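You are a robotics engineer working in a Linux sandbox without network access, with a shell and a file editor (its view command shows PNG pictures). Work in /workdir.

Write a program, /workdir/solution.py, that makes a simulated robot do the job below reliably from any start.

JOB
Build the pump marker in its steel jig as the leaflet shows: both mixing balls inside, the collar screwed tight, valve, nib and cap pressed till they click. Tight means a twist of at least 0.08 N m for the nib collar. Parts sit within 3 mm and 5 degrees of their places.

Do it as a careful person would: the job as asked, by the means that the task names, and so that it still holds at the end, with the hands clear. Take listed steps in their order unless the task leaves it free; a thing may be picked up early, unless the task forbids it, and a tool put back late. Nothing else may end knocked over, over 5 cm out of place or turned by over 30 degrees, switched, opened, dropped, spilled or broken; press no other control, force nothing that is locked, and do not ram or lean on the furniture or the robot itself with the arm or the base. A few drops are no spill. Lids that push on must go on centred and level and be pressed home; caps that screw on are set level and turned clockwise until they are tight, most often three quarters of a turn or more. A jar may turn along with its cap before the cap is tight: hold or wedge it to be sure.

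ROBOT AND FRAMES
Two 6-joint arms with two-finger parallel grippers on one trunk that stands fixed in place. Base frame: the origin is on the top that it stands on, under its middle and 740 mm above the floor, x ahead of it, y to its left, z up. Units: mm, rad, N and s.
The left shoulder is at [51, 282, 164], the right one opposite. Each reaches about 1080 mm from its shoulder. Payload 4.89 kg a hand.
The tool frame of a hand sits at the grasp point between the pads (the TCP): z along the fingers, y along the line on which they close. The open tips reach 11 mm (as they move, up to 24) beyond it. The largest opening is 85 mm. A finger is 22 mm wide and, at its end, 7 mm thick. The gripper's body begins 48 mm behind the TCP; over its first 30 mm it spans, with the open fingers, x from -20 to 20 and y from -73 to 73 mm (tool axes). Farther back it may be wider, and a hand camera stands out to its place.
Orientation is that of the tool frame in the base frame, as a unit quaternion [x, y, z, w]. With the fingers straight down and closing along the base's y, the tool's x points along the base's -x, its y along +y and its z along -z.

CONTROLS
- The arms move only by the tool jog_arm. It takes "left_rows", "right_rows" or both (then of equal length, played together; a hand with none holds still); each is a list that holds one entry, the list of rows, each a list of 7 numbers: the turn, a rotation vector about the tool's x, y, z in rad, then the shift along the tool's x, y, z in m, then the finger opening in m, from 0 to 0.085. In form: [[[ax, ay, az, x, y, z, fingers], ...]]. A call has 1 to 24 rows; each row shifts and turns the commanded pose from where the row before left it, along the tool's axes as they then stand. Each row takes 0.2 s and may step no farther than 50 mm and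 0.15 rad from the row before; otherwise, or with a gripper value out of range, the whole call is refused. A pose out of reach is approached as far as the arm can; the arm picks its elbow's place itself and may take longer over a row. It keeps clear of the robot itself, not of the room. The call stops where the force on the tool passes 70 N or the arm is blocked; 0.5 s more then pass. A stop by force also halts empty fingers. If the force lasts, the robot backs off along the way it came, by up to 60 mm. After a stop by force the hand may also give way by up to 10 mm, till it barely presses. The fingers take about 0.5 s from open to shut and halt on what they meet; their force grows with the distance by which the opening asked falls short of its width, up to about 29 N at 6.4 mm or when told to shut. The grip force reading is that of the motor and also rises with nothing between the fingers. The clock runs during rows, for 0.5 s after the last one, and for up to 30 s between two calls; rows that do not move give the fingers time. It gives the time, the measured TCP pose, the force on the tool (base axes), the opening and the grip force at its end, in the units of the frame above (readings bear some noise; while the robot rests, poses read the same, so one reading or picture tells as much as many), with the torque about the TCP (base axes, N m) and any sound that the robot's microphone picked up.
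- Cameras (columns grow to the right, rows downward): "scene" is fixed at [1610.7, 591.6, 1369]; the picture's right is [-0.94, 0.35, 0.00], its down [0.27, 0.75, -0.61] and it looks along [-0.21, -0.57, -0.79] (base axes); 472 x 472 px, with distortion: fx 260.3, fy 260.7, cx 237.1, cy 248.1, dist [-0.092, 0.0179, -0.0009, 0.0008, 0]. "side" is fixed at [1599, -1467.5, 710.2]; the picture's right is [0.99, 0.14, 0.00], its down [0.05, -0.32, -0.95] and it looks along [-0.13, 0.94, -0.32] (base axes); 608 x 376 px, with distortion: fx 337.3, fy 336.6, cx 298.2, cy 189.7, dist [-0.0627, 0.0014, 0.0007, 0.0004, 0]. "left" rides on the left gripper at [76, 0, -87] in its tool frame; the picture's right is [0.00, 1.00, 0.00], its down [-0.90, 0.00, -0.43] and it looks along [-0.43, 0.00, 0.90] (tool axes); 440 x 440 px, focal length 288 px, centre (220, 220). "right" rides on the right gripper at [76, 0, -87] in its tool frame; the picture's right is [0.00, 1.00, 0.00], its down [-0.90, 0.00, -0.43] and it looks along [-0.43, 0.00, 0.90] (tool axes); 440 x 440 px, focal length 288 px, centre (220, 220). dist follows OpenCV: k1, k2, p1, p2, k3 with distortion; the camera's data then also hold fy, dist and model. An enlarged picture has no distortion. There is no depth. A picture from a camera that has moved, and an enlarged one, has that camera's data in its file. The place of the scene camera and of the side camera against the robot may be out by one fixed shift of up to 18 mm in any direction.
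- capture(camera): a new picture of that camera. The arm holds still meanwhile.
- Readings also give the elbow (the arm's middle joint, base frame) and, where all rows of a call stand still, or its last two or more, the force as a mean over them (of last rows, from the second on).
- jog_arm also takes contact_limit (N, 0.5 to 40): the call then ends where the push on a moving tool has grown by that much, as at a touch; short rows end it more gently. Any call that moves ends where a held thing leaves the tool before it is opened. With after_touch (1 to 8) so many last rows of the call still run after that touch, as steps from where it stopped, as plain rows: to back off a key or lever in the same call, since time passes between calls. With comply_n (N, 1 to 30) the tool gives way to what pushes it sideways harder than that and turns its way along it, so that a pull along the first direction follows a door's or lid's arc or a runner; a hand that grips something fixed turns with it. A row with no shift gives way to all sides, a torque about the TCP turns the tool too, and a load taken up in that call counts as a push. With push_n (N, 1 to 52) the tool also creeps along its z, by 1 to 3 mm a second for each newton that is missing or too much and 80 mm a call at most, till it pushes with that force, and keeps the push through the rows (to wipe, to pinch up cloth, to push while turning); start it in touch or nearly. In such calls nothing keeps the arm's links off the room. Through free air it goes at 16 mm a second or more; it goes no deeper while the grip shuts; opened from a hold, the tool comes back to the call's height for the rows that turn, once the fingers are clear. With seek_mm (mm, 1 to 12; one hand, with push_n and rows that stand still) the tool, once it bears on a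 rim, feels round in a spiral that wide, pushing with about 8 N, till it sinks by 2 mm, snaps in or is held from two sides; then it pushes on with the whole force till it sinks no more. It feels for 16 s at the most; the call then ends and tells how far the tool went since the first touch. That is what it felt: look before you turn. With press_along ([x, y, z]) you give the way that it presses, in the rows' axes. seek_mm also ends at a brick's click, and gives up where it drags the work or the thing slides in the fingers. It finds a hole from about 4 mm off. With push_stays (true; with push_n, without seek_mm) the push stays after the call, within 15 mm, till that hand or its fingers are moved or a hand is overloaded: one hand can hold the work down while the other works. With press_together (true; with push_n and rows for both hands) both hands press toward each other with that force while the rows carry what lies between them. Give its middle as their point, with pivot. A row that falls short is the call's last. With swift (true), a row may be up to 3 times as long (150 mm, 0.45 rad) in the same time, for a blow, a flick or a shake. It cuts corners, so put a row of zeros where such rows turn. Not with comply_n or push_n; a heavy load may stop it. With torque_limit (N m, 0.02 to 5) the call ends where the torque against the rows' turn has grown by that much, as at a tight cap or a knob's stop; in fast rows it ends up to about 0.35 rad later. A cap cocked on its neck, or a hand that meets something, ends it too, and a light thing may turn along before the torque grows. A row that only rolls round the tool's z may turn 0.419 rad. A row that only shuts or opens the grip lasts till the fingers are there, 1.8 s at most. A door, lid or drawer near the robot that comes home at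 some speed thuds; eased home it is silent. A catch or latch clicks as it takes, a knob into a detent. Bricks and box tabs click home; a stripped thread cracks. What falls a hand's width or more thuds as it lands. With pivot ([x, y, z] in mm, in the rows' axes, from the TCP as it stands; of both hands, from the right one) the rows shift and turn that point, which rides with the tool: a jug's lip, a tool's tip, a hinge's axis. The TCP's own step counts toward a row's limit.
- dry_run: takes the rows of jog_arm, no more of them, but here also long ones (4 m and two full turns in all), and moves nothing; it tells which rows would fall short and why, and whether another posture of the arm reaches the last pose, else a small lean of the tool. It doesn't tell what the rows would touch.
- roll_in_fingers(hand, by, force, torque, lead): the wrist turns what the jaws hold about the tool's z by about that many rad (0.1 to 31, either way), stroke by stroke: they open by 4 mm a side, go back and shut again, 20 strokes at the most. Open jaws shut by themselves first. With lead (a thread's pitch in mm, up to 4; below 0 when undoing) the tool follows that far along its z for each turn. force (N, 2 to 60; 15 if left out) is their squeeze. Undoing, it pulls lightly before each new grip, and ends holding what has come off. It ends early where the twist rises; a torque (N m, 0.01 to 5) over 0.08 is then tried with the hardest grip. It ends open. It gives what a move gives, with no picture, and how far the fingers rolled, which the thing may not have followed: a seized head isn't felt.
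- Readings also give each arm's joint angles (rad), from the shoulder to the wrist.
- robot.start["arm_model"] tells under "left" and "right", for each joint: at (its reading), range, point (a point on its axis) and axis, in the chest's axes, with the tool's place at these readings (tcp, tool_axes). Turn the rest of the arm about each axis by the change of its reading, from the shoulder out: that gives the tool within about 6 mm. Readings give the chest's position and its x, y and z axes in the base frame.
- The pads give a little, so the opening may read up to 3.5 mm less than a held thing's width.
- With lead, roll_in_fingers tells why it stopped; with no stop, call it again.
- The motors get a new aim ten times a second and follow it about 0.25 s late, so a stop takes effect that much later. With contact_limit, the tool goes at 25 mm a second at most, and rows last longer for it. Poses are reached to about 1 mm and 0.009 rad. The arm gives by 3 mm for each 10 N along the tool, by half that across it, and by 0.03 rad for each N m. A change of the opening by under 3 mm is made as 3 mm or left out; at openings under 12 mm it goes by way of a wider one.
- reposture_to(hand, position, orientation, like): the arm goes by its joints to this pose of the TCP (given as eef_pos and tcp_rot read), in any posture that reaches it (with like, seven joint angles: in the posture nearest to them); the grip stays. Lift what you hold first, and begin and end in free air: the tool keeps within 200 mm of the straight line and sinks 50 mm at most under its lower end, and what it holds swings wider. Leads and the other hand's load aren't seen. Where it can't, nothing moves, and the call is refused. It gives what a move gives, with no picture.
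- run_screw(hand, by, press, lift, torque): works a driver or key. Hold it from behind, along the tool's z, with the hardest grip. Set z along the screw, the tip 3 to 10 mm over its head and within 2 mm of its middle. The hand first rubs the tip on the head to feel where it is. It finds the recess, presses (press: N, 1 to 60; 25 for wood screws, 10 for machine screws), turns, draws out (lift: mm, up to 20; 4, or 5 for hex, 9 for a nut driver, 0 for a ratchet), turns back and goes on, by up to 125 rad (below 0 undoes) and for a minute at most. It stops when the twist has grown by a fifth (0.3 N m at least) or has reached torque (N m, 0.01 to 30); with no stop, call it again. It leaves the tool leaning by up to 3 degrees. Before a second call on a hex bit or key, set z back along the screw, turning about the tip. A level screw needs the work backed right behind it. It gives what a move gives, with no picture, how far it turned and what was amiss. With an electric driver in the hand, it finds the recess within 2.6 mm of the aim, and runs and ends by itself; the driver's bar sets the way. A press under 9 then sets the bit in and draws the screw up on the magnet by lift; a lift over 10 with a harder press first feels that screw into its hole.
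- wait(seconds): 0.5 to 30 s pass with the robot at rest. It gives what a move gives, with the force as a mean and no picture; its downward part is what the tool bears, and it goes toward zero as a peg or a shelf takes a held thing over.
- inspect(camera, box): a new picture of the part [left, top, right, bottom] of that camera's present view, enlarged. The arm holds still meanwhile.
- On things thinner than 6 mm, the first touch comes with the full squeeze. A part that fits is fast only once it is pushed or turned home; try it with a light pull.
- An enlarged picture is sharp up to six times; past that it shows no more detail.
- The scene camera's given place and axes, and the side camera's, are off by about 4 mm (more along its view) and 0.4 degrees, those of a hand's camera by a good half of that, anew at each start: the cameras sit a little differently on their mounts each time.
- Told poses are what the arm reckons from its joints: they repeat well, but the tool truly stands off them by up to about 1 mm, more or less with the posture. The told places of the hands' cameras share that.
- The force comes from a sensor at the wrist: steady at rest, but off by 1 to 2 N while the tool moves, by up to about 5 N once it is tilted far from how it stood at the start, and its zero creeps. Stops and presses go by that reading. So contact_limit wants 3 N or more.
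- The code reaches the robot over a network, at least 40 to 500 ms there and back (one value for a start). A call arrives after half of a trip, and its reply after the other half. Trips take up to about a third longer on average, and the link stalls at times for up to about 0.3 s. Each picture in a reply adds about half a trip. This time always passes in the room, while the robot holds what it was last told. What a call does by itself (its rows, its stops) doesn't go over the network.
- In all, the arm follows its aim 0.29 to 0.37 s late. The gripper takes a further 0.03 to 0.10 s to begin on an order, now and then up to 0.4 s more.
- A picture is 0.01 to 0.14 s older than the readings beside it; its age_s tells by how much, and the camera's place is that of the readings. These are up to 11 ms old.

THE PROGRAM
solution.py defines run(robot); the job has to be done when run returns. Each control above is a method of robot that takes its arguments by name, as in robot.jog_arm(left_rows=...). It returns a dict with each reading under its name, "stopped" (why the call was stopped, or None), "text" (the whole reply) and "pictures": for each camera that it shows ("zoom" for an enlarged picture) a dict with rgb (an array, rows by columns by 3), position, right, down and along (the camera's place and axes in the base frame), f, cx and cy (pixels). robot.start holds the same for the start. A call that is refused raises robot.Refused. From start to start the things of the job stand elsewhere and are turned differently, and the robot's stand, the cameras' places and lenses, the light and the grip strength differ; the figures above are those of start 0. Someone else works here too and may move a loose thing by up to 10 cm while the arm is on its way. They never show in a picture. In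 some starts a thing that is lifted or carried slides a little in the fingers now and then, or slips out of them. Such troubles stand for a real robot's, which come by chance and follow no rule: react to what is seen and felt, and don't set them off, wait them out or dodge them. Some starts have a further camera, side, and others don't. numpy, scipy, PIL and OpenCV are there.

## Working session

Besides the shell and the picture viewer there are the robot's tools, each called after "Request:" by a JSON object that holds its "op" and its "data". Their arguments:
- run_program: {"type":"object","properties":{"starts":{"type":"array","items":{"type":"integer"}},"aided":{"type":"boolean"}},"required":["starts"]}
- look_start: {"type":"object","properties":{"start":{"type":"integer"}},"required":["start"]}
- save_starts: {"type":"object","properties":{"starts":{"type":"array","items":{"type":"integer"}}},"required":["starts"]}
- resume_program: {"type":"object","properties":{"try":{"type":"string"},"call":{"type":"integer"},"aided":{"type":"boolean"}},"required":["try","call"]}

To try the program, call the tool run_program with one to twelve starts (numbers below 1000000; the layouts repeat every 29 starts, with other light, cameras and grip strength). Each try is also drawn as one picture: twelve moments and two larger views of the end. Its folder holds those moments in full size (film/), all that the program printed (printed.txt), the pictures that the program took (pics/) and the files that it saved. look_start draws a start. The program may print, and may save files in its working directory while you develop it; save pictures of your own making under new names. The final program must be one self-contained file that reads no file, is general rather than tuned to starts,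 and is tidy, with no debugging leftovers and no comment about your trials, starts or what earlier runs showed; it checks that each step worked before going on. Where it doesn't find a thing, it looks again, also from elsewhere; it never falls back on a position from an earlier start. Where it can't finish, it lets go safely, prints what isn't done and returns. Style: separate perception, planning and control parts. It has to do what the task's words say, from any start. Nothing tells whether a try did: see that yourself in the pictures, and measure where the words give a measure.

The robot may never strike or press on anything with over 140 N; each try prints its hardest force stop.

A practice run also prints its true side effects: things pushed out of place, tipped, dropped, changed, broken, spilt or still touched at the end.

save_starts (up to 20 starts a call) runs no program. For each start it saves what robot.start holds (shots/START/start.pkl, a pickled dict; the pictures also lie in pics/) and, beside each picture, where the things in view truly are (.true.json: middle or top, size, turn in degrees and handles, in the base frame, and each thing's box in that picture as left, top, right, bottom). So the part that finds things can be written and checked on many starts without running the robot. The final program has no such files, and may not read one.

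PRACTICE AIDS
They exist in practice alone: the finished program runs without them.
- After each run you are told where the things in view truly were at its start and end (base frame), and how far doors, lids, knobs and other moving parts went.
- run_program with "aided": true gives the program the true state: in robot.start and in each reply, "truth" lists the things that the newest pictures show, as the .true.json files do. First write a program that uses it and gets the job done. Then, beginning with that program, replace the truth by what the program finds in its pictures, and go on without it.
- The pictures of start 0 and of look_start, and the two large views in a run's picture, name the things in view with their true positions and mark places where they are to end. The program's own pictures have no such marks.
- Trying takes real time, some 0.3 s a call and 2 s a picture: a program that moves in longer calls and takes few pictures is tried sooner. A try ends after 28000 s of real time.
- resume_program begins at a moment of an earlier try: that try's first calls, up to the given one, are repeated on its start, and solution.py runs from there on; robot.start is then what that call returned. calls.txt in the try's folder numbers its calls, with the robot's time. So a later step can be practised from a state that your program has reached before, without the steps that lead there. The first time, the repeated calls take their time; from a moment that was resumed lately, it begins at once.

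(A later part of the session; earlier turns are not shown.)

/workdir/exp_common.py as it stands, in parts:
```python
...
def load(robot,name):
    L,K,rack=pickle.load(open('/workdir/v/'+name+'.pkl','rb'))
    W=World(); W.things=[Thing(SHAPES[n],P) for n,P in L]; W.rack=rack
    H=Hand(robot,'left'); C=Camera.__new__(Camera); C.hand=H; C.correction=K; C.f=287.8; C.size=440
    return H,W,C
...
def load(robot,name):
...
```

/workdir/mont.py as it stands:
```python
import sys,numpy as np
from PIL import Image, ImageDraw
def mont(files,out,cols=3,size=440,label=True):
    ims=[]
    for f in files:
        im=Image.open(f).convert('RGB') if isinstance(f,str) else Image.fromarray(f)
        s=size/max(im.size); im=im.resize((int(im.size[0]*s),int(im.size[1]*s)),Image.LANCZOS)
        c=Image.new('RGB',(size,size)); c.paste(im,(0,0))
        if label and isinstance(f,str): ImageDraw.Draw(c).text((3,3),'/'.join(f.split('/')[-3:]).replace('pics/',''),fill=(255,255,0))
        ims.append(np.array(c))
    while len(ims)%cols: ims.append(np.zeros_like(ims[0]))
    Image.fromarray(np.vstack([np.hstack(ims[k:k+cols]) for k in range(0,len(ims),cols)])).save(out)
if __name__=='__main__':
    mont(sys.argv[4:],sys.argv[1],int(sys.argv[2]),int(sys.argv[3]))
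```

```bash
cd /workdir && cat src/20_fit.py src/28_measure.py src/50_control.py src/55_camera.py
```

```text
# ======================================================================================================
# Perception
# ======================================================================================================

class View:
    """One picture with the pose of its camera (x right, y down, z along the view).

    `hands` are the pose and the opening of each hand that may be in the picture.
    """

    def __init__(self, picture, correction=np.eye(4), hands=()):
        self.hands = hands
        self.rgb = np.ascontiguousarray(picture["rgb"][..., :3])
        axes = np.column_stack([picture["right"], picture["down"], picture["along"]])
        self.told = frame(Rotation.from_matrix(axes).as_matrix(), picture["position"])
        self.pose = self.told @ correction
        self.f = float(picture["f"])
        self.centre = np.array([picture["cx"], picture["cy"]], float) - 0.5
        self.size = np.array(self.rgb.shape[1::-1])
        self._tensors = {}

    @property
    def eye(self):
        return self.pose[:3, 3]

    def pixels(self, local):
        return self.centre + self.f * local[..., :2] / np.maximum(local[..., 2:], 1e-3)

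    def project(self, points):
        return self.pixels(carry(inverse(self.pose), points))

    def inside(self, pixels, margin=0):
        return np.all((pixels >= margin) & (pixels <= self.size - 1 - margin), axis=-1)

    def on_level(self, pixels, z):
        """Where the rays of these pixels meet the level plane at height z."""
        pixels = np.asarray(pixels, float)
        rays = np.concatenate([(pixels - self.centre) / self.f, np.ones_like(pixels[..., :1])], axis=-1)
        rays = rays @ self.pose[:3, :3].T
        return self.eye + rays * (z - self.eye[2]) / np.minimum(rays[..., 2:], -1e-3)

    def behind_hands(self, points):
        """Which points (base frame) a hand hides."""
        hidden = np.zeros(len(points), bool)
        for pose, opening in self.hands:
            eye = carry(inverse(pose), self.eye)
            rays = carry(inverse(pose), points) - eye + 1e-9
            for low, high in np.array(finger_boxes(opening) + BODY_BOXES + [WRIST_BOX]):
                if box_distance(eye, low, high) > 8:
                    first, second = (low - 0.4 - eye) / rays, (high + 0.4 - eye) / rays
                    enter, leave = np.minimum(first, second).max(axis=1), np.maximum(first, second).min(axis=1)
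                    hidden |= (enter < leave) & (enter < 1) & (leave > 0)
        return hidden

    def tensor(self, blur):
        """Colour gradient tensor (xx, xy, yy) per pixel, in units of the picture's own grain."""
        if blur not in self._tensors:
            smooth = cv2.GaussianBlur(np.log(self.rgb.astype(np.float32) + 25), (0, 0), blur)
            gx, gy = cv2.Sobel(smooth, cv2.CV_32F, 1, 0) / 8, cv2.Sobel(smooth, cv2.CV_32F, 0, 1) / 8
            tensor = np.dstack([(gx * gx).sum(axis=2), (gx * gy).sum(axis=2), (gy * gy).sum(axis=2)])
            grain = float(np.median(tensor[..., 0] + tensor[..., 2]))
            self._tensors[blur] = tensor / (6 * grain + (0.02 / blur) ** 2)
        return self._tensors[blur]

    def edges_across(self, pixels, normals, reach, blur):
        """Edges along each normal: their offsets in pixels and their strengths (0 to 1, 0 where there is none)."""
        step = max(1.0, 0.8 * blur)
        offsets = np.arange(-math.ceil(reach / step) - 1, math.ceil(reach / step) + 2) * step
        grid = (pixels[:, None] + normals[:, None] * offsets[None, :, None]).astype(np.float32)
        tensor = cv2.remap(self.tensor(blur), grid[..., 0], grid[..., 1], cv2.INTER_LINEAR)
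        nx, ny = normals[:, :1], normals[:, 1:]
        across = np.maximum(tensor[..., 0] * nx * nx + 2 * tensor[..., 1] * nx * ny + tensor[..., 2] * ny * ny, 0)
        along = np.maximum(tensor[..., 0] + tensor[..., 2] - across, 0)
        slope = np.sqrt(across)
        before, here, after = slope[:, :-2], slope[:, 1:-1], slope[:, 2:]
        peak = (here > before) & (here >= after)
        fraction = np.where(peak, 0.5 * (after - before) / np.maximum(2 * here - before - after, 1e-9), 0)
        square = across[:, 1:-1]
        return offsets[1:-1] + fraction * step, peak * square / (square + 1 + 8 * along[:, 1:-1])


@dataclass
class Sight:
    """A shape as one view shows it, behind the hands and the other things that may cover it."""
    view: View
    shape: Shape
    others: tuple = ()

    STEPS = np.cumsum(np.minimum(0.8 * 1.15 ** np.arange(45), 4.0))

    def hidden(self, points):
        """Which points (base frame) the camera can't see."""
        covered = self.view.behind_hands(points)
        rays = unit(self.view.eye - points)
        for thing in self.others:
            offsets = thing.position - points
            near = np.linalg.norm(np.cross(offsets, rays), axis=1) < thing.shape.reach
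            if near.any():
                marched = points[near, None] + rays[near, None] * self.STEPS[:, None]
                covered[near] |= thing.distance(marched).min(axis=1) < -0.3
        return covered

    def outline(self, local_pose, gap):
        """The shape's edge points in sight, with their pixels and normals in the picture."""
        eye = inverse(local_pose)[:3, 3]
        points, tangents = self.shape.edges(eye, gap)
        local = carry(local_pose, points)
        pixels = self.view.pixels(local)
        run = self.view.pixels(carry(local_pose, points + 0.01 * tangents)) - pixels
        keep = self.view.inside(pixels, 3) & (np.linalg.norm(run, axis=1) > 0.003 * self.view.f / local[:, 2])
        keep &= ~self.hidden(carry(self.view.pose, local))
        return points[keep], pixels[keep], unit(run[keep][:, ::-1] * [1, -1])


def fit_edges(sights, place, spread, widths, start=None, samples=60):
    """Fits numbers x so that the shapes' edges lie on the pictures' edges.

    place(x) gives each sight's shape in its camera's frame, `spread` is how far each number is expected to
    lie from zero, and `widths` are the search widths in mm, coarse to fine. Returns x and, for each sight, the
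    share of its edge points that found an edge.
    """
    spread = np.asarray(spread, float)
    x = np.zeros(len(spread)) if start is None else np.array(start, float)
    deltas = np.diag(np.minimum(spread, 1.0) * 1e-3)
    shares = [0.0] * len(sights)
    for width in widths:
        poses, moved = place(x), [place(x + delta) for delta in deltas]
        blocks = []
        for i, sight in enumerate(sights):
            scale = sight.view.f / max(poses[i][2, 3], 30.0)
            points, pixels, normals = sight.outline(poses[i], 2 * math.pi * sight.shape.reach / samples)
            if len(points) < 4:
                shares[i] = 0.0
                continue
            sigma = max(width * scale, 0.8)
            blur = 1.0 if sigma < 6 else 2.0
            offsets, strengths = sight.view.edges_across(pixels, normals, 3 * sigma, blur)
            slopes = np.column_stack([((sight.view.pixels(carry(other[i], points)) - pixels) * normals).sum(axis=1)
                                      for other in moved]) / np.diag(deltas)
            blocks.append((i, offsets / sigma, strengths, slopes / sigma))
        step = np.zeros(len(x))
        for _ in range(5):
            matrix, pull = np.diag(1 / spread ** 2), -(x + step) / spread ** 2
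            for i, offsets, strengths, slopes in blocks:
                misses = offsets - (slopes @ step)[:, None]
                votes = strengths * np.exp(-0.5 * misses ** 2)
                total = votes.sum(axis=1)
                weight = 1 / (total + 0.15)
                matrix = matrix + slopes.T @ (slopes * (total * weight)[:, None])
                pull = pull + slopes.T @ ((votes * misses).sum(axis=1) * weight)
                shares[i] = float(votes.max(axis=1).mean())
            step += np.linalg.solve(matrix, pull)
        x = x + step
    return x, shares


def centred(shape, held):
    """A held part's pose (tool frame) as the flat pads leave it: its axis midway between them."""
    axis = held[:3, 2]
    return frame(aligning(axis, unit(axis * [1, 0, 1])) @ held[:3, :3], held[:3, 3] * [1, 0, 1])


def measure_held(shape, held, tool, stack, near, far, play=1.0):
    """Fits a held part and the things under it to a picture from the hand and one from the side.

    Returns the part's pose in the tool's frame, how far the stack stands off its known place, and the
    shares of the part's edges that the two pictures bear out.
    """
    part, pivot = Thing(shape, tool @ held), shift(z=16)
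    sights = [Sight(view, thing.shape, [other for other in [part] + stack if other is not thing])
              for thing in [part] + stack for view in (near, far)]

    def slipped(x):
        return nudged(pivot, x) @ inverse(pivot) @ held

    def place(x):
        eyes = inverse(near.pose), inverse(shift(*(x[6:9] + x[9:12])) @ far.pose)
        part.pose = tool @ slipped(x)
        return [eye @ pose for pose in [part.pose] + [shift(*x[6:9]) @ thing.pose for thing in stack] for eye in eyes]

    spread = [2.5 * play, 0.4, 2.5 * play, 0.015, 0.05 * play, 0.03, 1.5, 1.5, 1.0, 0.7, 0.7, 0.7]
    x, shares = fit_edges(sights, place, spread, [w for w in (4, 3, 2) if w <= 2 * play] + [1.5, 1, 0.6, 0.4, 0.25, 0.2],
                          samples=100)
    return slipped(x), x[6:9], shares


# ======================================================================================================
# Control
# ======================================================================================================

class Trouble(Exception):
    """A step that did not work."""


class Hand:
    """Moves one hand and keeps track of where it is and where it is told to be."""

    ROWS_PER_CALL = 24

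    def __init__(self, robot, side):
        self.robot, self.side = robot, side
        self._note(robot.start)
        self.aim, self.opening = self.pose, min(self.width, 85.0)

    def _note(self, reply):
        self.reply = reply
        self.pose = frame(Rotation.from_quat(reply[self.side + "_tcp_rot"]).as_matrix(), reply[self.side + "_eef_pos"])
        self.force = np.array(reply[self.side + "_contact_force"], float)
        self.torque = np.array(reply[self.side + "_ft_torque"], float)
        self.width = float(reply[self.side + "_grip_width"])

    def jog(self, steps, **options):
        """Plays steps (each a pose in the axes that the step before left); tells why it stopped, if it did."""
        rows = [[float(v) for v in (*turn_vector(step), *step[:3, 3] / 1000, self.opening / 1000)] for step in steps]
        self._note(self.robot.jog_arm(**{self.side + "_rows": [rows]}, **options))
        for step in steps:
            self.aim = self.aim @ frame(turn(turn_vector(step)), step[:3, 3])
        distance, angle = apart(self.aim, self.pose)
        if self.reply["stopped"] or "push_n" in options or distance > 12 or angle > 0.1:
            self.aim = self.pose
        elif distance < 2 and np.linalg.norm(self.force) < 4:
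            self.aim = between(self.aim, self.pose, 0.25)
        return self.reply["stopped"]

    def follow(self, poses, step=40.0, **options):
        """Goes through the poses in straight lines, `step` mm to a row at most; tells why it stopped, if it did."""
        steps, at = [], self.aim
        for pose in poses:
            distance, angle = apart(at, pose)
            count = math.ceil(max(distance / step, angle / 0.14) - 1e-4)
            stations = [between(at, pose, k / max(count, 1)) for k in range(count + 1)]
            steps += [inverse(a) @ b for a, b in zip(stations[:-1], stations[1:])]
            at = stations[-1]
        for first in range(0, len(steps), self.ROWS_PER_CALL):
            stopped = self.jog(steps[first:first + self.ROWS_PER_CALL], **options)
            if stopped:
                return stopped
        return None

    def grip(self, opening):
        self.opening = float(np.clip(opening, 0, 85))
        self.jog([np.eye(4)] * 3)
        return self.width

    def rest(self):
        self._note(self.robot.wait(seconds=0.5))
        return self.force


class Camera:
    """Takes pictures with the camera on a hand."""

    def __init__(self, hand, hands, lens):
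        self.hand, self.hands = hand, hands
        self.correction = np.eye(4)
        self.f, self.size = float(lens["f"]), lens["rgb"].shape[0]

    def view(self, box=None):
        robot, side = self.hand.robot, self.hand.side
        if box is None:
            picture = robot.capture(camera=side)["pictures"][side]
        else:
            picture = robot.inspect(camera=side, box=[int(edge) for edge in box])["pictures"]["zoom"]
        self.hand.pose = View(picture).told @ inverse(CAMERA_MOUNT)
        return View(picture, self.correction, [(hand.pose, hand.width) for hand in self.hands])

    def view_of(self, point, radius):
        """An enlarged picture of what lies within `radius` of the point."""
        local = carry(inverse(self.hand.pose @ CAMERA_MOUNT @ self.correction), point)
        half = int(np.clip(self.f * radius * np.linalg.norm(local) / local[2] ** 2, self.size / 12 + 1, self.size / 2))
        corner = np.clip(np.round(self.size / 2 + self.f * local[:2] / local[2] - half), 0, self.size - 2 * half)
        return self.view([*corner, *(corner + 2 * half)])
```

```bash
cd /workdir && cat src/40_arm.py src/45_grasp.py
```

```text
# ======================================================================================================
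# Planning
# ======================================================================================================

ARM_ORIGIN = np.array([60.0, 420.0, 163.8])
UPPER_ARM, FOREARM, WRIST_ASIDE, WRIST_LINK, WRIST_TO_TCP = 425.0, 392.0, 134.0, 100.0, 242.2
JOINT_RANGES = np.array([(-2.967, 2.967), (-1.658, 1.955), (0.035, 2.862), (-1.152, 4.765), (-2.967, 2.967),
                         (-3.054, 3.054)])


def joints_for(pose):
    """The left arm's joint angles for a pose of its tool, or None where it is out of easy reach."""
    x, z = pose[:3, 0], pose[:3, 2]
    wrist = pose[:3, 3] - WRIST_TO_TCP * z - ARM_ORIGIN
    span = math.hypot(wrist[0], wrist[1])
    if span < 1.5 * WRIST_ASIDE:
        return None
    swing = bearing(wrist) + math.asin(WRIST_ASIDE / span)
    out, side = heading(swing), heading(swing + math.pi / 2)
    link = unit(np.cross(z, side))
    ahead, above = (wrist - WRIST_LINK * link) @ out, (wrist - WRIST_LINK * link)[2]
    cosine = (ahead ** 2 + above ** 2 - UPPER_ARM ** 2 - FOREARM ** 2) / (2 * UPPER_ARM * FOREARM)
    if abs(cosine) > 0.96 or abs(z @ side) > 0.95:
        return None
    elbow = math.acos(cosine)
    shoulder = math.atan2(ahead, above) - math.atan2(FOREARM * math.sin(elbow), UPPER_ARM + FOREARM * cosine)
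    joints = np.array([-swing, shoulder, elbow, shoulder + elbow + math.atan2(link[2], link @ out),
                       math.pi / 2 + math.asin(z @ side), math.atan2(np.cross(link, x) @ z, -link @ x)])
    return joints if np.all((joints > JOINT_RANGES[:, 0] + 0.1) & (joints < JOINT_RANGES[:, 1] - 0.1)) else None


def posture(joints):
    """The tool's pose at these joint angles, and balls (centres, radii) that cover the arm."""
    out, side = heading(-joints[0]), heading(math.pi / 2 - joints[0])
    bend, pitch = joints[1] + joints[2], joints[3] - joints[1] - joints[2]
    elbow = ARM_ORIGIN + UPPER_ARM * (math.sin(joints[1]) * out + math.cos(joints[1]) * UP)
    first = elbow + FOREARM * (math.sin(bend) * out + math.cos(bend) * UP)
    link = math.cos(pitch) * out + math.sin(pitch) * UP
    z = math.sin(joints[4]) * np.cross(side, link) - math.cos(joints[4]) * side
    x = turn(-z * joints[5]) @ -link
    second = first - WRIST_ASIDE * side
    wrist = second + WRIST_LINK * link
    limbs = [(ARM_ORIGIN - 138 * side, elbow - 138 * side, 60, 9), (elbow, first, 50, 10), (first, second, 48, 4),
             (second - 35 * link, wrist, 48, 4), (wrist - 35 * z, wrist + 90 * z, 46, 4)]
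    centres, radii = join((np.linspace(a, b, count), np.full(count, radius)) for a, b, radius, count in limbs)
    return frame(np.column_stack([x, np.cross(z, x), z]), wrist + WRIST_TO_TCP * z), centres, radii


@functools.lru_cache(maxsize=None)
def hand_points(opening):
    """Points on the hand (tool frame), each with the room that it wants beyond that of the fingertips."""
    fingers = [(box_points(low, high, 3.0 if high[2] > 0 else 6.0)) for low, high in finger_boxes(opening)]
    body = [box_points(low, high, 12.0) for low, high in BODY_BOXES]
    points = np.concatenate(fingers + body)
    return points, np.clip(0.1 * (tip_depth(opening) - 10 - points[:, 2]), 0, 8)


class World:
    """What is known of the things on the bench."""

    NEAR = 40.0
    RACK_FROM_BOARD = np.array([-125.0, 355.0, 260.0])

    def __init__(self):
        self.things = []
        self.rack = None

    def all(self, shape):
        return [thing for thing in self.things if thing.shape is shape]

    def one(self, shape):
        return next(iter(self.all(shape)), None)

    def distance(self, points, ignore=()):
        """How far each point is from the bench and the things on it (at most NEAR)."""
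        nearest = np.minimum(points[..., 2], self.NEAR)
        for thing in self.things:
            if thing not in ignore:
                near = np.abs(points - thing.position).max(axis=-1) < thing.shape.reach + self.NEAR
                if near.any():
                    nearest[near] = np.minimum(nearest[near], thing.distance(points[near]))
        return nearest

    def arm_room(self, joints):
        """How far the arm's links stay from the bench, the things and the rack of prints on the left."""
        _, centres, radii = posture(joints)
        nearest = centres[:, 2]
        for thing in self.things:
            nearest = np.minimum(nearest, thing.distance(centres))
        if self.rack is not None:
            x, y, z = (centres - self.rack).T
            nearest = np.minimum(nearest, np.maximum(np.maximum((np.abs(x) - y) / math.sqrt(2), -y), -z))
        return float((nearest - radii).min())

    def room(self, pose, opening, ignore=(), load=None):
        """The least gap round the hand and its load (points in the tool's frame); negative if out of reach."""
        joints = joints_for(pose)
        if joints is None or self.arm_room(joints) < 12:
            return -1.0
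        points, wanted = hand_points(round(opening))
        gap = (self.distance(carry(pose, points), ignore) - wanted).min()
        return float(gap if load is None else min(gap, self.distance(carry(pose, load), ignore).min()))


def sweep(start, goal):
    """Poses from start to goal, evenly through the joint angles."""
    first, last = joints_for(start), joints_for(goal)
    if first is None or last is None:
        return None
    count = 1 + int(max(np.abs(last - first).max() / 0.11, apart(start, goal)[0] / 35))
    return [posture(first + (last - first) * k / count)[0] for k in range(1, count)] + [goal]


def straight(start, goal, step=15.0):
    distance, angle = apart(start, goal)
    count = 1 + int(max(distance / step, angle / 0.1))
    return [between(start, goal, k / count) for k in range(1, count + 1)]


def plan_route(world, start, goal, opening, load=None):
    """Poses that lead from start to goal, over the things where they are in the way; None if there are none."""
    def room(poses):
        return min(world.room(pose, opening, load=load) for pose in poses)

    def over(pose, level):
        return raised(pose, max(level - pose[2, 3], 0))

    middle = downward((520, 120, 330))
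    for wanted in (25.0, 8.0):
        for level, by_middle in [(level, by) for by in (False, True) for level in (0, 90, 150, 210, 270, 340)]:
            leave, arrive = over(start, level), over(goal, level)
            stops = [leave, middle, arrive] if by_middle else [leave, arrive]
            legs = [sweep(a, b) for a, b in zip(stops[:-1], stops[1:])]
            if any(leg is None for leg in legs):
                continue
            across = [pose for leg in legs for pose in leg]
            ends = room([start]), room([goal])
            allowed = [min(wanted, ends[0] - 0.5 + 0.15 * apart(start, pose)[0], ends[1] - 0.5 + 0.15 * apart(goal, pose)[0])
                       for pose in across]
            if (all(room([pose]) >= least for pose, least in zip(across, allowed))
                    and room(straight(start, leave)) >= min(ends[0] - 0.5, 3) and room(straight(arrive, goal)) >= min(ends[1] - 0.5, 3)):
                return [leave] + across + [goal]
    return None


def viewpoint(point, distance, yaw, slant):
    """A tool pose whose camera sees the point, clear of the fingers, from `slant` off the vertical."""
    inner = min(slant, 0.3)
    pose = downward((0, 0, 0), yaw) @ frame(turn([0, inner - slant, 0]))
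    eye = CAMERA_MOUNT[:3, 3] + distance * np.array([-math.sin(inner), 0, math.cos(inner)])
    return shift(*(point - carry(pose, eye))) @ pose


PARKED = downward((411.0, -321.0, 470.0), 1.4)


def watching(point):
    """Where the right hand stays to watch the point between its open fingers; its upper arm stays well back."""
    way = point - PARKED[:3, 3]
    eye_height = point[2] + (math.hypot(way[0], way[1]) + CAMERA_MOUNT[0, 3]) / math.tan(0.82)
    return downward((*PARKED[:2, 3], max(eye_height + CAMERA_MOUNT[2, 3], 280.0)), bearing(way))


LEAST_GAP = 1.0
LEAST_PLAY = 7.0
APPROACH = 90.0


@dataclass
class Goal:
    """Where a part is to come to rest, and from how far above that it may be let go."""
    pose: np.ndarray
    early: float = 0.0


@dataclass
class Move:
    """A pose of the tool at which it takes or leaves a part, and how far the fingers are open there."""
    pose: np.ndarray
    opening: float
    width: float
    cost: float = 0.0


@functools.lru_cache(maxsize=None)
def grips_at(shape, slant):
    """Ways to hold a shape with the fingers closing along its y axis and pointing `slant` off its -z axis.

    Gives the tool's axes in the shape's frame and, for each of its holds, the width, the places of the TCP and
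    what each costs: the longer and the farther inside the pads the line of contact is, the less.
    """
    along = np.array([-math.sin(slant), 0, -math.cos(slant)])
    axes = np.column_stack([np.cross([0, 1, 0], along), [0, 1, 0], along])
    step = max(1.0, shape.length / 24)
    tips = np.stack(np.meshgrid(np.arange(-16, 10, 1.0), [0.0], np.arange(-8, shape.length + 10, step)), -1).reshape(-1, 3)

    def inside(points, pad_tips):
        local = (points[None] - pad_tips[:, None]) @ axes
        return np.minimum(np.minimum(-local[..., 2], PAD_LENGTH + local[..., 2]), PAD_HALF_WIDTH - np.abs(local[..., 0]))

    grips = []
    for low, high, radius in shape.holds:
        heights = np.arange(low + 0.25, high, 0.5)
        depth = inside(np.outer(heights, UP), tips)
        tips_here, depth = tips[depth.max(axis=1) > 2.2], depth[depth.max(axis=1) > 2.2]
        places = tips_here - shape.foot - along * tip_depth(2 * radius)
        skin = (shape.skin(10.0)[0][None] - places[:, None]) @ axes
        good = np.min([box_distance(skin, *box).min(axis=1) for box in BODY_BOXES[:1] + finger_boxes(2 * radius)[3::4]], axis=0) > 4
        for bottom, top, wider, _ in shape.bands:
            if wider > radius + 0.1:
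                half = math.sqrt(wider ** 2 - radius ** 2) + (6 if shape.six_sided else 0)
                good &= inside(box_points((-half, 0, bottom), (half, 0, top), 1.5), tips_here).max(axis=1) < -0.8
        touching = depth > 0.7
        middle = touching @ heights / touching.sum(axis=1)
        off_centre = np.abs((np.outer(middle, UP) - tips_here) @ axes[:, 0])
        costs = (-0.12 * np.minimum(0.5 * touching.sum(axis=1), 16) - 0.5 * np.minimum(depth.max(axis=1), 5)
                 + 0.01 * np.abs(middle - shape.length / 2) + 0.03 * off_centre)
        grips.append((2 * radius, places[good], costs[good]))
    return axes, grips


@functools.lru_cache(maxsize=None)
def fingertip_points(width):
    """A few points on the fingertips (tool frame), both shut on this width and opened just enough to let go."""
    points = []
    for opening in (width, width + LEAST_PLAY):
        tip = tip_depth(opening)
        points += [(x, side * (opening / 2 + out), tip - back) for side in (-1, 1) for out in (0, 7)
                   for x, back in ((-11, 0), (-5.5, 0), (0, 0), (5.5, 0), (11, 0), (-11, 7), (11, 7))]
    return np.array(points)


def fingertip_gaps(world, axes, places, width, ignore=()):
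    """The gap round the fingertips for many places of the TCP at once."""
    return world.distance(places[:, None] + fingertip_points(width) @ axes.T, ignore).min(axis=1)


def awkwardness(world, pose):
    """What a pose of the tool costs for its tilt and the arm's posture; None where the arm can't take it."""
    joints = joints_for(pose)
    if joints is None or world.arm_room(joints) < 12:
        return None
    return (0.8 * angle_between(pose[:3, 2], -UP) ** 2 + 6 * pose[2, 1] ** 2 + 1.5 * math.cos(joints[4]) ** 2
            + 0.1 * abs(joints[5]) + 0.5 * max(-pose[2, 0], 0))


def widest_opening(world, poses, width, ignore=()):
    """The widest useful opening that leaves room at all of these poses, or None."""
    def room(opening):
        return min(world.room(pose, opening, ignore) for pose in poses)

    least = room(width + LEAST_PLAY)
    if least < LEAST_GAP:
        return None
    return next((width + play for play in (18, 12) if room(width + play) >= min(least, 4) - 0.2), width + LEAST_PLAY)


def plan_release(world, shape, held, width, goals, ignore=()):
    """The handiest Move that leaves a held part (its pose in the tool's frame) at one of the goals, or None."""
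    spins = np.arange(6) * math.pi / 3 if shape.six_sided else np.arange(24) * math.pi / 12 - bearing(inverse(held)[:3, 1])
    options = [(awkwardness(world, pose), pose, goal.early) for goal in goals for angle in spins
               for pose in [goal.pose @ spin(angle) @ inverse(held)] if pose[2, 2] < 0.2]
    for cost, pose, early in sorted((option for option in options if option[0] is not None), key=lambda o: o[0])[:8]:
        for height in np.arange(0, early + 0.1, 1.0):
            at = raised(pose, height)
            if world.room(at, width, ignore) >= LEAST_GAP:
                ways = [at, raised(at, 15), raised(at, 45), at @ shift(z=-20), at @ shift(z=-50)]
                opening = widest_opening(world, ways, width, ignore)
                if opening is not None:
                    return Move(at, opening, width, cost)
    return None


def grasp_options(world, part, goals):
    """Yields (cost, kind, tool pose, width) for the best few grasps from each direction."""
    shape, others = part.shape, [part]
    uppermost = bearing(part.pose[2, :3]) if abs(part.axis[2]) < 0.99 else 0.0
    for slant in np.radians(np.arange(0, 181, 15)):
        axes, grips = grips_at(shape, slant)
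        for width, places, costs in grips:
            late = np.full(len(places), np.inf)
            for goal, angle in [(goal, angle) for goal in goals for angle in (0, math.pi)]:
                end = goal.pose @ spin(angle)
                if (end[:3, :3] @ axes)[2, 2] < 0.1:
                    for height in np.linspace(goal.early, 0, 4):
                        gaps = fingertip_gaps(world, end[:3, :3] @ axes, carry(raised(end, height), places), width, others)
                        cost = 0.3 * height + 0.8 * angle_between((end[:3, :3] @ axes)[:, 2], -UP) ** 2
                        late = np.where(gaps >= LEAST_GAP + 0.3, np.minimum(late, cost + 0.3 * np.maximum(3 - gaps, 0)), late)
            places, costs = places[np.isfinite(late)], (costs + late)[np.isfinite(late)]
            for angle in uppermost + np.arange(24) * math.pi / 12 if len(places) else ():
                start = part.pose @ spin(angle)
                turned = start[:3, :3] @ axes
                if turned[2, 2] > -0.45 or abs(turned[2, 1]) > 0.55:
                    continue
                gaps = fingertip_gaps(world, turned, carry(start, places), width, others)
                total = np.where(gaps >= LEAST_GAP + 0.3, costs + 0.4 * np.maximum(2.5 - gaps, 0), np.inf)
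                for k in [k for k in np.argsort(total)[:3] if np.isfinite(total[k])]:
                    for camera_under in (False, True):
                        pose = frame(turned, carry(start, places[k])) @ spin(math.pi * camera_under)
                        extra = awkwardness(world, pose)
                        if extra is not None:
                            view = 0.8 * math.sin(slant) * camera_under
                            yield total[k] + extra + view, (slant, camera_under, width), pose, width


def plan_grasp(world, part, goals):
    """The best Move that takes the part so that it can be left at one of the goals, or None."""
    found, tried = [], collections.Counter()
    for cost, kind, pose, width in sorted(grasp_options(world, part, goals), key=lambda option: option[0]):
        if len(found) >= 20 or any(cost > move.cost for move in found):
            break
        if tried[kind] >= 4 or world.room(pose, width, [part]) < LEAST_GAP:
            continue
        ways = [pose @ shift(z=-back) for back in (0, 8, 20, 40, 65, APPROACH)]
        opening = widest_opening(world, ways, width)
        if opening is None or min(world.room(raised(pose, up), width, [part]) for up in (10, 30, 60)) < LEAST_GAP:
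            continue
        release = plan_release(world, part.shape, inverse(pose) @ part.pose, width, goals, [part])
        tried[kind] += 1
        if release is not None:
            aside = world.room(raised(pose, 5), width + LEAST_PLAY, [part])
            leaving = release.cost - 0.8 * angle_between(release.pose[:3, 2], -UP) ** 2
            found.append(Move(pose, opening, width, cost + leaving + 0.3 * max(6 - aside, 0)))
    return min(found, key=lambda move: move.cost, default=None)
```

```bash
cd /workdir && cat exp_common.py exp8.py devlib.py dev.py build.py
```

```text
exec(open('/workdir/devlib.py').read())
def go(H,W,goal,load=None):
    route=plan_route(W,H.aim,goal,H.opening,load)
    if route is None: LOG('no route',goal[:3,3]); route=[goal]
    s=H.follow(route)
    if s: LOG('stopped',s)
def truth(robot):
    T={}
    for t in robot.start['truth']+robot.capture(camera='scene')['truth']:
        if shape_of(t) is not None: T[(t['name'],tuple(np.round(np.array(t['centre'])/8)))]=t
    return list(T.values())
def calibrate(H,W,C,jig):
    views=[]
    for yaw in (0,math.pi/2,-math.pi/2):
        for slant in (0.0,0.5):
            go(H,W,viewpoint(jig.position,240,yaw,slant)); views.append(C.view_of(jig.position,65))
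    sights=[Sight(v,JIG) for v in views]; T0=jig.pose
    def place(x):
        K=nudged(np.eye(4),x[:6]); T=T0@shift(x[6],x[7],0)@spin(x[8])
        return [inverse(v.told@K)@T for v in views]
    x,sh=fit_edges(sights,place,[3,3,3,.01,.01,.01,2,2,.05],[3,2,1.5,1,.7,.5,.3,.2,.2],samples=150)
    C.correction=nudged(np.eye(4),x[:6]); jig.pose=T0@shift(x[6],x[7],0)@spin(x[8])
    LOG('calib',x[:3],x[3:6]*1000,x[6:],np.array(sh))
def locate(H,W,C,th,tilt=None):
    views=[]
    for yaw,slant in ((0,0.),(0.8,0.5),(-0.8,.5)):
        go(H,W,viewpoint(th.position,250 if th.shape is not BARREL else 280,yaw,slant)); views.append(C.view_of(th.position,th.shape.reach+12))
    best=None; sights=[Sight(v,th.shape) for v in views]
    for T0 in ([frame(tipped(tilt,az),th.position) for az in np.arange(12)*math.pi/6] if tilt else [th.pose]):
        x,sh=fit_edges(sights,lambda x:[inverse(v.pose)@nudged(T0,x) for v in views],[2,2,2,.2,.2,.1] if tilt else [2,2,2,.01,.01,.1],[2,1.5,1,.6,.4,.2,.2],samples=40)
        if best is None or np.mean(sh)>best[0]: best=(np.mean(sh),nudged(T0,x))
    LOG(th.shape.name,th.position,'->',best[1][:3,3],best[1][:3,2],best[0])
    th.pose=best[1]
def world_from(T):
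    W=World()
    for t in T:
        S=shape_of(t); yaw=math.radians(t['yaw'])
        if S is BOARD: P=shift(*t['centre'][:2])@spin(yaw-math.pi/2)
        elif S is LEAFLET: P=shift(*t['centre'][:2])@spin(yaw-math.pi/2)@shift(95)
        else: P=frame(turn(UP*yaw),t['centre'])
        th=Thing(S,P); th.tilt=math.radians(t['tilt']) if t['tilt']>5 else None; W.things.append(th)
    W.rack=W.one(BOARD).position+W.RACK_FROM_BOARD
    return W
def save(W,C,name):
    pickle.dump(([(t.shape.name,t.pose) for t in W.things],C.correction,W.rack),open('/workdir/v/'+name+'.pkl','wb'))
def load(robot,name):
    L,K,rack=pickle.load(open('/workdir/v/'+name+'.pkl','rb'))
    W=World(); W.things=[Thing(SHAPES[n],P) for n,P in L]; W.rack=rack
    H=Hand(robot,'left'); C=Camera.__new__(Camera); C.hand=H; C.correction=K; C.f=287.8; C.size=440
    return H,W,C
def st(H,tag=''):
    t=H.reply['text']; extra=[l for l in t.split('\n') if not l.startswith(('left_','right_','chest','time'))]
    LOG(tag,H.pose[:3,3],'F',H.force,'T',H.torque,'w',H.width,H.reply['left_grasp_force'],extra)
def tr(robot,*names):
    r=robot.capture(camera='scene')
    LOG('   truth',[(t['name'].split()[-1],t['centre'],t['yaw'],t['tilt']) for t in r['truth'] if t['name'].split()[-1] in names])
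def tool_for(shape,width,slant,tx,tz,flip=False,az=0.0):
    z=np.array([-math.sin(slant),0,-math.cos(slant)]); y=np.array([0,-1. if flip else 1.,0])
    P=frame(np.column_stack([np.cross(y,z),y,z]),np.array([tx,0,tz])-shape.foot-z*tip_depth(width))
    return spin(az)@P
def nearest_yaw(P,want=0.0,period=2*math.pi/6):
    pass
def pick(H,W,th,G,width,back=60):
    P=th.pose@G
    LOG('room',W.room(P,width+10,ignore=[th]))
    H.grip(width+12)
    go(H,W,P@shift(z=-back)); H.settle(P@shift(z=-back))
    s=H.follow([P],step=15); H.settle(P); st(H,'at')
    H.grip(0); st(H,'gripped')
    held=inverse(H.pose)@th.pose; W.things.remove(th)
    H.follow([raised(H.aim,60)],step=15); st(H,'lifted')
    return held
def show(C,shape,held,name,radius=None):
    v=C.view_of((C.hand.pose@held)[:3,3],radius or shape.reach+8)
    im=draw(v,shape,v.told@inverse(CAMERA_MOUNT)@held)
    cv2.imwrite(name+'.png',im[...,::-1]); return v
def descend(H,depth,step,limit=5,tag='down'):
    s=H.follow([raised(H.aim,-depth)],step=step,contact_limit=limit); st(H,tag); return s
def st(H,tag=''):
    t=H.reply['text']; extra=[l[:110] for l in t.split('\n') if not l.startswith(('left','right_','chest','time'))]
    LOG(tag,H.pose[:3,3],'F',H.force,'T',H.torque,'w',H.width,H.reply['left_grasp_force'],extra)
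def take(H,W,C,part,goals):
    m=plan_grasp(W,part,goals); H.grip(m.opening)
    pre=m.pose@shift(z=-APPROACH); go(H,W,pre); H.settle(pre)
    v=C.view_of(part.position,part.shape.reach+10); T0=part.pose
    x,sh=fit_edges([Sight(v,part.shape)],lambda x:[inverse(v.pose)@shift(x[0],x[1],0)@T0],[2,2],[1.5,1,.6,.4,.2,.2])
    part.pose=shift(x[0],x[1],0)@T0; P=shift(x[0],x[1],0)@m.pose; LOG(part.shape.name,'pre-look',x,sh[0])
    H.follow([P@shift(z=-15)],step=20); H.settle(P@shift(z=-15)); H.follow([P],step=5,contact_limit=5); st(H,'at')
    H.grip(0); st(H,'gripped')
    held=inverse(H.pose)@part.pose; W.things.remove(part)
    H.follow([raised(H.aim,60)],step=15); st(H,'lifted')
    return held,m.width
def inhand(H,C,shape,held,name):
    v=C.view_of((H.pose@held)[:3,3],shape.reach+8); L=inverse(CAMERA_MOUNT@C.correction)
    x,sh=fit_edges([Sight(v,shape)],lambda x:[L@nudged(held,x)],[1,1,1,.03,.03,.03],[1.5,1,.6,.4,.2,.2],samples=100)
    new=nudged(held,x); LOG('inhand',x[:3],np.degrees(x[3:]),sh[0],'y',held[1,3],new[1,3])
    cv2.imwrite(name+'.png',draw(v,shape,v.told@inverse(CAMERA_MOUNT)@new)[...,::-1]); return new
def leave(H,W,C,part,held,width,goals,extra=10):
    shape=part.shape; load=carry(held,shape.skin()[0])
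    r=plan_release(W,shape,held,width,goals); over=raised(r.pose,35)
    go(H,W,over,load); H.settle(over)
    held=inhand(H,C,shape,held,'h_'+shape.name)
    B=W.one(BARREL) or W.one(JIG); v=C.view_of(goals[0].pose[:3,3]-UP*shape.length/2,45)
    cv2.imwrite('o_'+shape.name+'.png',draw(v,B.shape,B.pose)[...,::-1])
    r=plan_release(W,shape,held,width,goals)
    H.follow([raised(r.pose,20)]); H.settle(raised(r.pose,20))
    if extra is None: H.follow([r.pose],step=5)
    else: descend(H,20+extra,2,4)
    LOG(shape.name,'foot',(H.pose@held)[2,3]-shape.length/2)
    H.grip(r.opening); st(H,'released'); H.follow([H.aim@shift(z=-50)],step=15)
    part.pose=goals[0].pose; W.things.append(part)
def press(H,W,xy,top,n=26,fmax=55):
    H.grip(0); P=downward((*xy,top+24+15),-0.7); go(H,W,P); H.settle(P); H.rest(); st(H,'zero')
    descend(H,35,2,4); out=[]
    for i in range(n):
        H.follow([raised(H.aim,-1.5)]); h=[l for l in H.reply['text'].split('\n') if 'heard' in l or 'stopped' in l]
        out.append('%.1f/%.0f%s'%(H.pose[2,3]-tip_depth(0),H.force[2],h or ''))
        if H.force[2]>fmax: break
    LOG('press',' '.join(out)); H.follow([raised(H.aim,60)])
def refind(robot,H,W,C,part):
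    t=[t for t in robot.capture(camera='scene')['truth'] if shape_of(t) is part.shape]
    if not t: return
    t=t[0]
    if np.linalg.norm(part.position-t['centre'])>3:
        part.pose=frame(turn(UP*math.radians(t['yaw'])),t['centre']); H.grip(85)
        locate(H,W,C,part,math.radians(t['tilt']) if t['tilt']>5 else None)

def load(robot,name):
    L,K,rack=pickle.load(open('/workdir/v/'+name+'.pkl','rb'))
    W=World(); W.things=[Thing(SHAPES[n],P) for n,P in L if n in SHAPES]; W.rack=rack
    H=Hand(robot,'left'); R=Hand(robot,'right'); lens=dict(f=287.8,rgb=np.zeros((440,440)))
    C=Camera(H,[H,R],lens); C.correction=K; C2=Camera(R,[H,R],lens); jig=W.one(JIG)
    R.follow([watching(jig.position+UP*110)]); W.things.append(Thing(OTHER_HAND,R.pose)); C.side=C2
    stack=[t for t in W.things if np.linalg.norm(t.position[:2]-jig.position[:2])<5]
    v=C2.view_of(jig.position+UP*40,80)
    x,sh=fit_edges([Sight(v,t.shape,[o for o in stack if o is not t]) for t in stack],lambda x:[inverse(v.pose@shift(*x))@t.pose for t in stack],[4,4,4],[5,3,2,1.5,1,.6,.4,.3],samples=120)
    C2.correction=shift(*x); LOG('side cal',x,np.array(sh))
    return H,W,C
def leave(H,W,C,part,held,width,goals,extra=10):
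    shape=part.shape; held=centred(shape,held); load=carry(held,shape.skin()[0]); jig=W.one(JIG)
    stack=[t for t in W.things if np.linalg.norm(t.position[:2]-jig.position[:2])<5 and (t is not jig or shape is BARREL)]
    top=max(t.position[2]+t.shape.length/2 for t in stack); above=top-(goals[0].pose[2,3]-shape.length/2)
    off=np.zeros(3)
    for k,hover in enumerate((22,6,6)):
        r=plan_release(W,shape,held,width,[Goal(raised(g.pose,0),g.early) for g in goals]); rest=r.pose
        rest=raised(rest,goals[0].pose[2,3]-(rest@held)[2,3])
        over=shift(off[0],off[1],above+hover)@rest
        if k==0: go(H,W,over,load)
        else: H.follow([over],step=10)
        H.settle(over)
        mid=goals[0].pose[:3,3]*[1,1,0]+UP*(top+(hover+shape.length-25)/2); rad=(hover+shape.length+25)/2+8
        near=C.view_of(mid,rad); far=C.side.view_of(mid,rad)
        old=held; held,off,sh=measure_held(shape,held,H.pose,stack,near,far)
        P=H.pose@held; foot=P[:3,3]-P[:3,2]*shape.length/2
        LOG(' fit',held[:3,3]-old[:3,3],math.degrees(angle_between(held[:3,2],old[:3,2])),'stack',off,'foot-axis',(foot-off-jig.position)[:2],'tilt',np.degrees(P[:2,2]),np.array(sh))
        if k==2:
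            for v,n in ((near,'a'),(far,'b')):
                im=draw(v,shape,P if v is near else shift(*-off)@P)
                for t in stack: im=draw(v,t.shape,shift(*off)@t.pose if v is near else t.pose,[o for o in stack if o is not t],im,(0,255,255))
                cv2.imwrite('h_%s%s.png'%(shape.name,n),im[...,::-1])
    descend(H,above+hover+extra,1.5,4)
    LOG(shape.name,'foot',(H.pose@held)[2,3]-shape.length/2-off[2])
    H.grip(r.opening); st(H,'released'); H.follow([H.aim@shift(z=-50)],step=15)
    part.pose=goals[0].pose; W.things.append(part)
def side(C,W,name,z=120):
    v=C.side.view_of(W.one(JIG).position*[1,1,0]+UP*z,45); cv2.imwrite('s_'+name+'.png',v.rgb[...,::-1])
exec(open('/workdir/exp_common.py').read())
def run(robot):
    H=Hand(robot,'left'); R=Hand(robot,'right'); C=Camera(H,[H,R],robot.start['pictures']['left'])
    R.follow([PARKED]); data=[]; T={}
    def keep(tag,v):
        data.append((tag,cv2.imencode('.png',v.rgb)[1],v.told,v.f,v.centre,v.hands))
    orig=robot.inspect
    def note(r):
        for t in r['truth']:
            if shape_of(t) is not None: T[(t['name'],tuple(np.round(np.array(t['centre'])/1)))]=t
    def inspect(**k):
        r=orig(**k); note(r); return r
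    robot.inspect=inspect
    for x,y in ((430,230),(600,230),(600,-20),(430,-20)):
        H.follow(sweep(H.aim,downward((x,y,350))))
        for box in ((0,10,230,240),(210,10,440,240)): keep('survey',C.view(box))
    H.follow(sweep(H.aim,downward((480,-30,380),-math.pi+0.05) if joints_for(downward((480,-30,380),-math.pi+0.05)) is not None else downward((480,-30,380),math.pi)))
    keep('leaflet',C.view()); note(robot.capture(camera='scene'))
    L=[]
    for t in list(T.values())[::-1]:
        if not any(u['name']==t['name'] and ('ball' not in t['name'] or np.linalg.norm(np.subtract(u['centre'],t['centre']))<8) for u in L): L.append(t)
    W=world_from(L); W.things.append(Thing(OTHER_HAND,R.pose))
    for th in W.things:
        if getattr(th,'tilt',None) and th.shape is BARREL: th.pose=frame(tipped(1.5,math.pi),th.position)
    for yaw,slant in ((-2.4,.6),(-0.8,.6),(0,0),(0.8,.6),(2.4,.6)):
        for i,th in enumerate(W.things):
            if th.shape in (BOARD,LEAFLET,OTHER_HAND) or (th.shape is BALL and abs(yaw)>2): continue
            P=viewpoint(th.position,280 if th.shape is BARREL else 250,yaw,slant)
            if W.room(P,85)<15: continue
            route=plan_route(W,H.aim,P,85)
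            if route is None: continue
            H.follow(route); keep((i,yaw,slant),C.view_of(th.position,th.shape.reach+16))
    pickle.dump((L,data,list(T.values())),open('data.pkl','wb'))

import pickle,time
SHAPES={'jig':JIG,'barrel':BARREL,'ball':BALL,'valve':VALVE,'collar':COLLAR,'nib':NIB,'cap':CAP,'board':BOARD,'leaflet':LEAFLET}
def shape_of(t): return SHAPES.get(t['name'].split()[-1])
def draw(view,shape,pose,hidden=(),im=None,col=(255,255,0)):
    im=view.rgb.copy() if im is None else im
    _,px,_=Sight(view,shape,hidden).outline(inverse(view.pose)@pose,max(0.8,3*(inverse(view.pose)@pose)[2,3]/view.f))
    for u in px: cv2.circle(im,(int(u[0]*16),int(u[1]*16)),10,col,-1,cv2.LINE_AA,4)
    return im
def LOG(*a):
    with open('log.txt','a') as f: print(*[np.round(x,2).tolist() if isinstance(x,(np.ndarray,float,np.floating)) else x for x in a],file=f)
import glob,pickle,json,sys,time,os
for _f in sorted(glob.glob('/workdir/src/*.py')): exec(compile(open(_f).read(),_f,'exec'))
from mont import mont
np.set_printoptions(suppress=True,precision=3,linewidth=200)
exec(open('/workdir/devlib.py').read())
import glob,sys
parts=sorted(glob.glob('/workdir/src/*.py'))+sys.argv[1:]
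open('/workdir/solution.py','w').write(''.join(open(p).read() for p in parts))
```

```bash
cd /workdir && ls runs/027_start118 | head; cat runs/027_start118/calls.txt | tail -3; cat > t3.py <<'E'
exec(open('dev.py').read())
L,data,T=pickle.load(open('runs/027_start118/data.pkl','rb'))
for t in L: print(t['name'],t['centre'],t['yaw'],t['tilt'])
print(len(data),[d[0] for d in data])
ims=[cv2.imdecode(d[1],1) for d in data[:9]]
print([i.shape for i in ims],[d[3] for d in data[:10]])
ims=[cv2.resize(i,(400,400),interpolation=cv2.INTER_AREA) for i in ims]
cv2.imwrite('v/a.png',np.vstack([np.hstack(ims[i*3:i*3+3]) for i in range(3)])[...,::-1])
E
python3 t3.py
```

```text
calls.txt
data.pkl
film
film.png
pics
printed.txt
solution.py
81 94.0 s inspect
82 95.8 s jog_arm
83 96.0 s inspect
pump marker leaflet [203.0, -80.0, 133.0] 88.0 0
marker parts board [448.0, 141.0, 8.0] 97.0 0
pump marker cap [439.0, 223.0, 23.0] -164.0 91
felt nib [506.0, 61.0, 16.0] 142.0 90
nib collar [490.0, 155.0, 23.0] 167.0 100
pump valve [337.0, 215.0, 12.0] 116.0 118
mixing ball [432.0, 95.0, 14.0] 162.0 1
mixing ball [448.0, 136.0, 14.0] -11.0 1
marker barrel [337.0, 64.0, 31.0] 85.0 69
steel marker jig [397.0, -116.0, 15.0] -52.0 0
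42 ['survey', 'survey', 'survey', 'survey', 'survey', 'survey', 'survey', 'survey', 'leaflet', (2, -2.4, 0.6), (3, -2.4, 0.6), (4, -2.4, 0.6), (5, -2.4, 0.6), (8, -2.4, 0.6), (9, -2.4, 0.6), (2, -0.8, 0.6), (3, -0.8, 0.6), (4, -0.8, 0.6), (5, -0.8, 0.6), (6, -0.8, 0.6), (7, -0.8, 0.6), (8, -0.8, 0.6), (9, -0.8, 0.6), (2, 0, 0), (3, 0, 0), (4, 0, 0), (5, 0, 0), (6, 0, 0), (7, 0, 0), (8, 0, 0), (9, 0, 0), (2, 0.8, 0.6), (3, 0.8, 0.6), (4, 0.8, 0.6), (6, 0.8, 0.6), (7, 0.8, 0.6), (8, 0.8, 0.6), (9, 0.8, 0.6), (2, 2.4, 0.6), (3, 2.4, 0.6), (4, 2.4, 0.6), (5, 2.4, 0.6)]
[(440, 440, 3), (440, 440, 3), (440, 440, 3), (440, 440, 3), (440, 440, 3), (440, 440, 3), (440, 440, 3), (440, 440, 3), (440, 440, 3)] [550.6, 550.6, 550.6, 550.6, 550.6, 550.6, 550.6, 550.6, 287.8, 1217.7]
```

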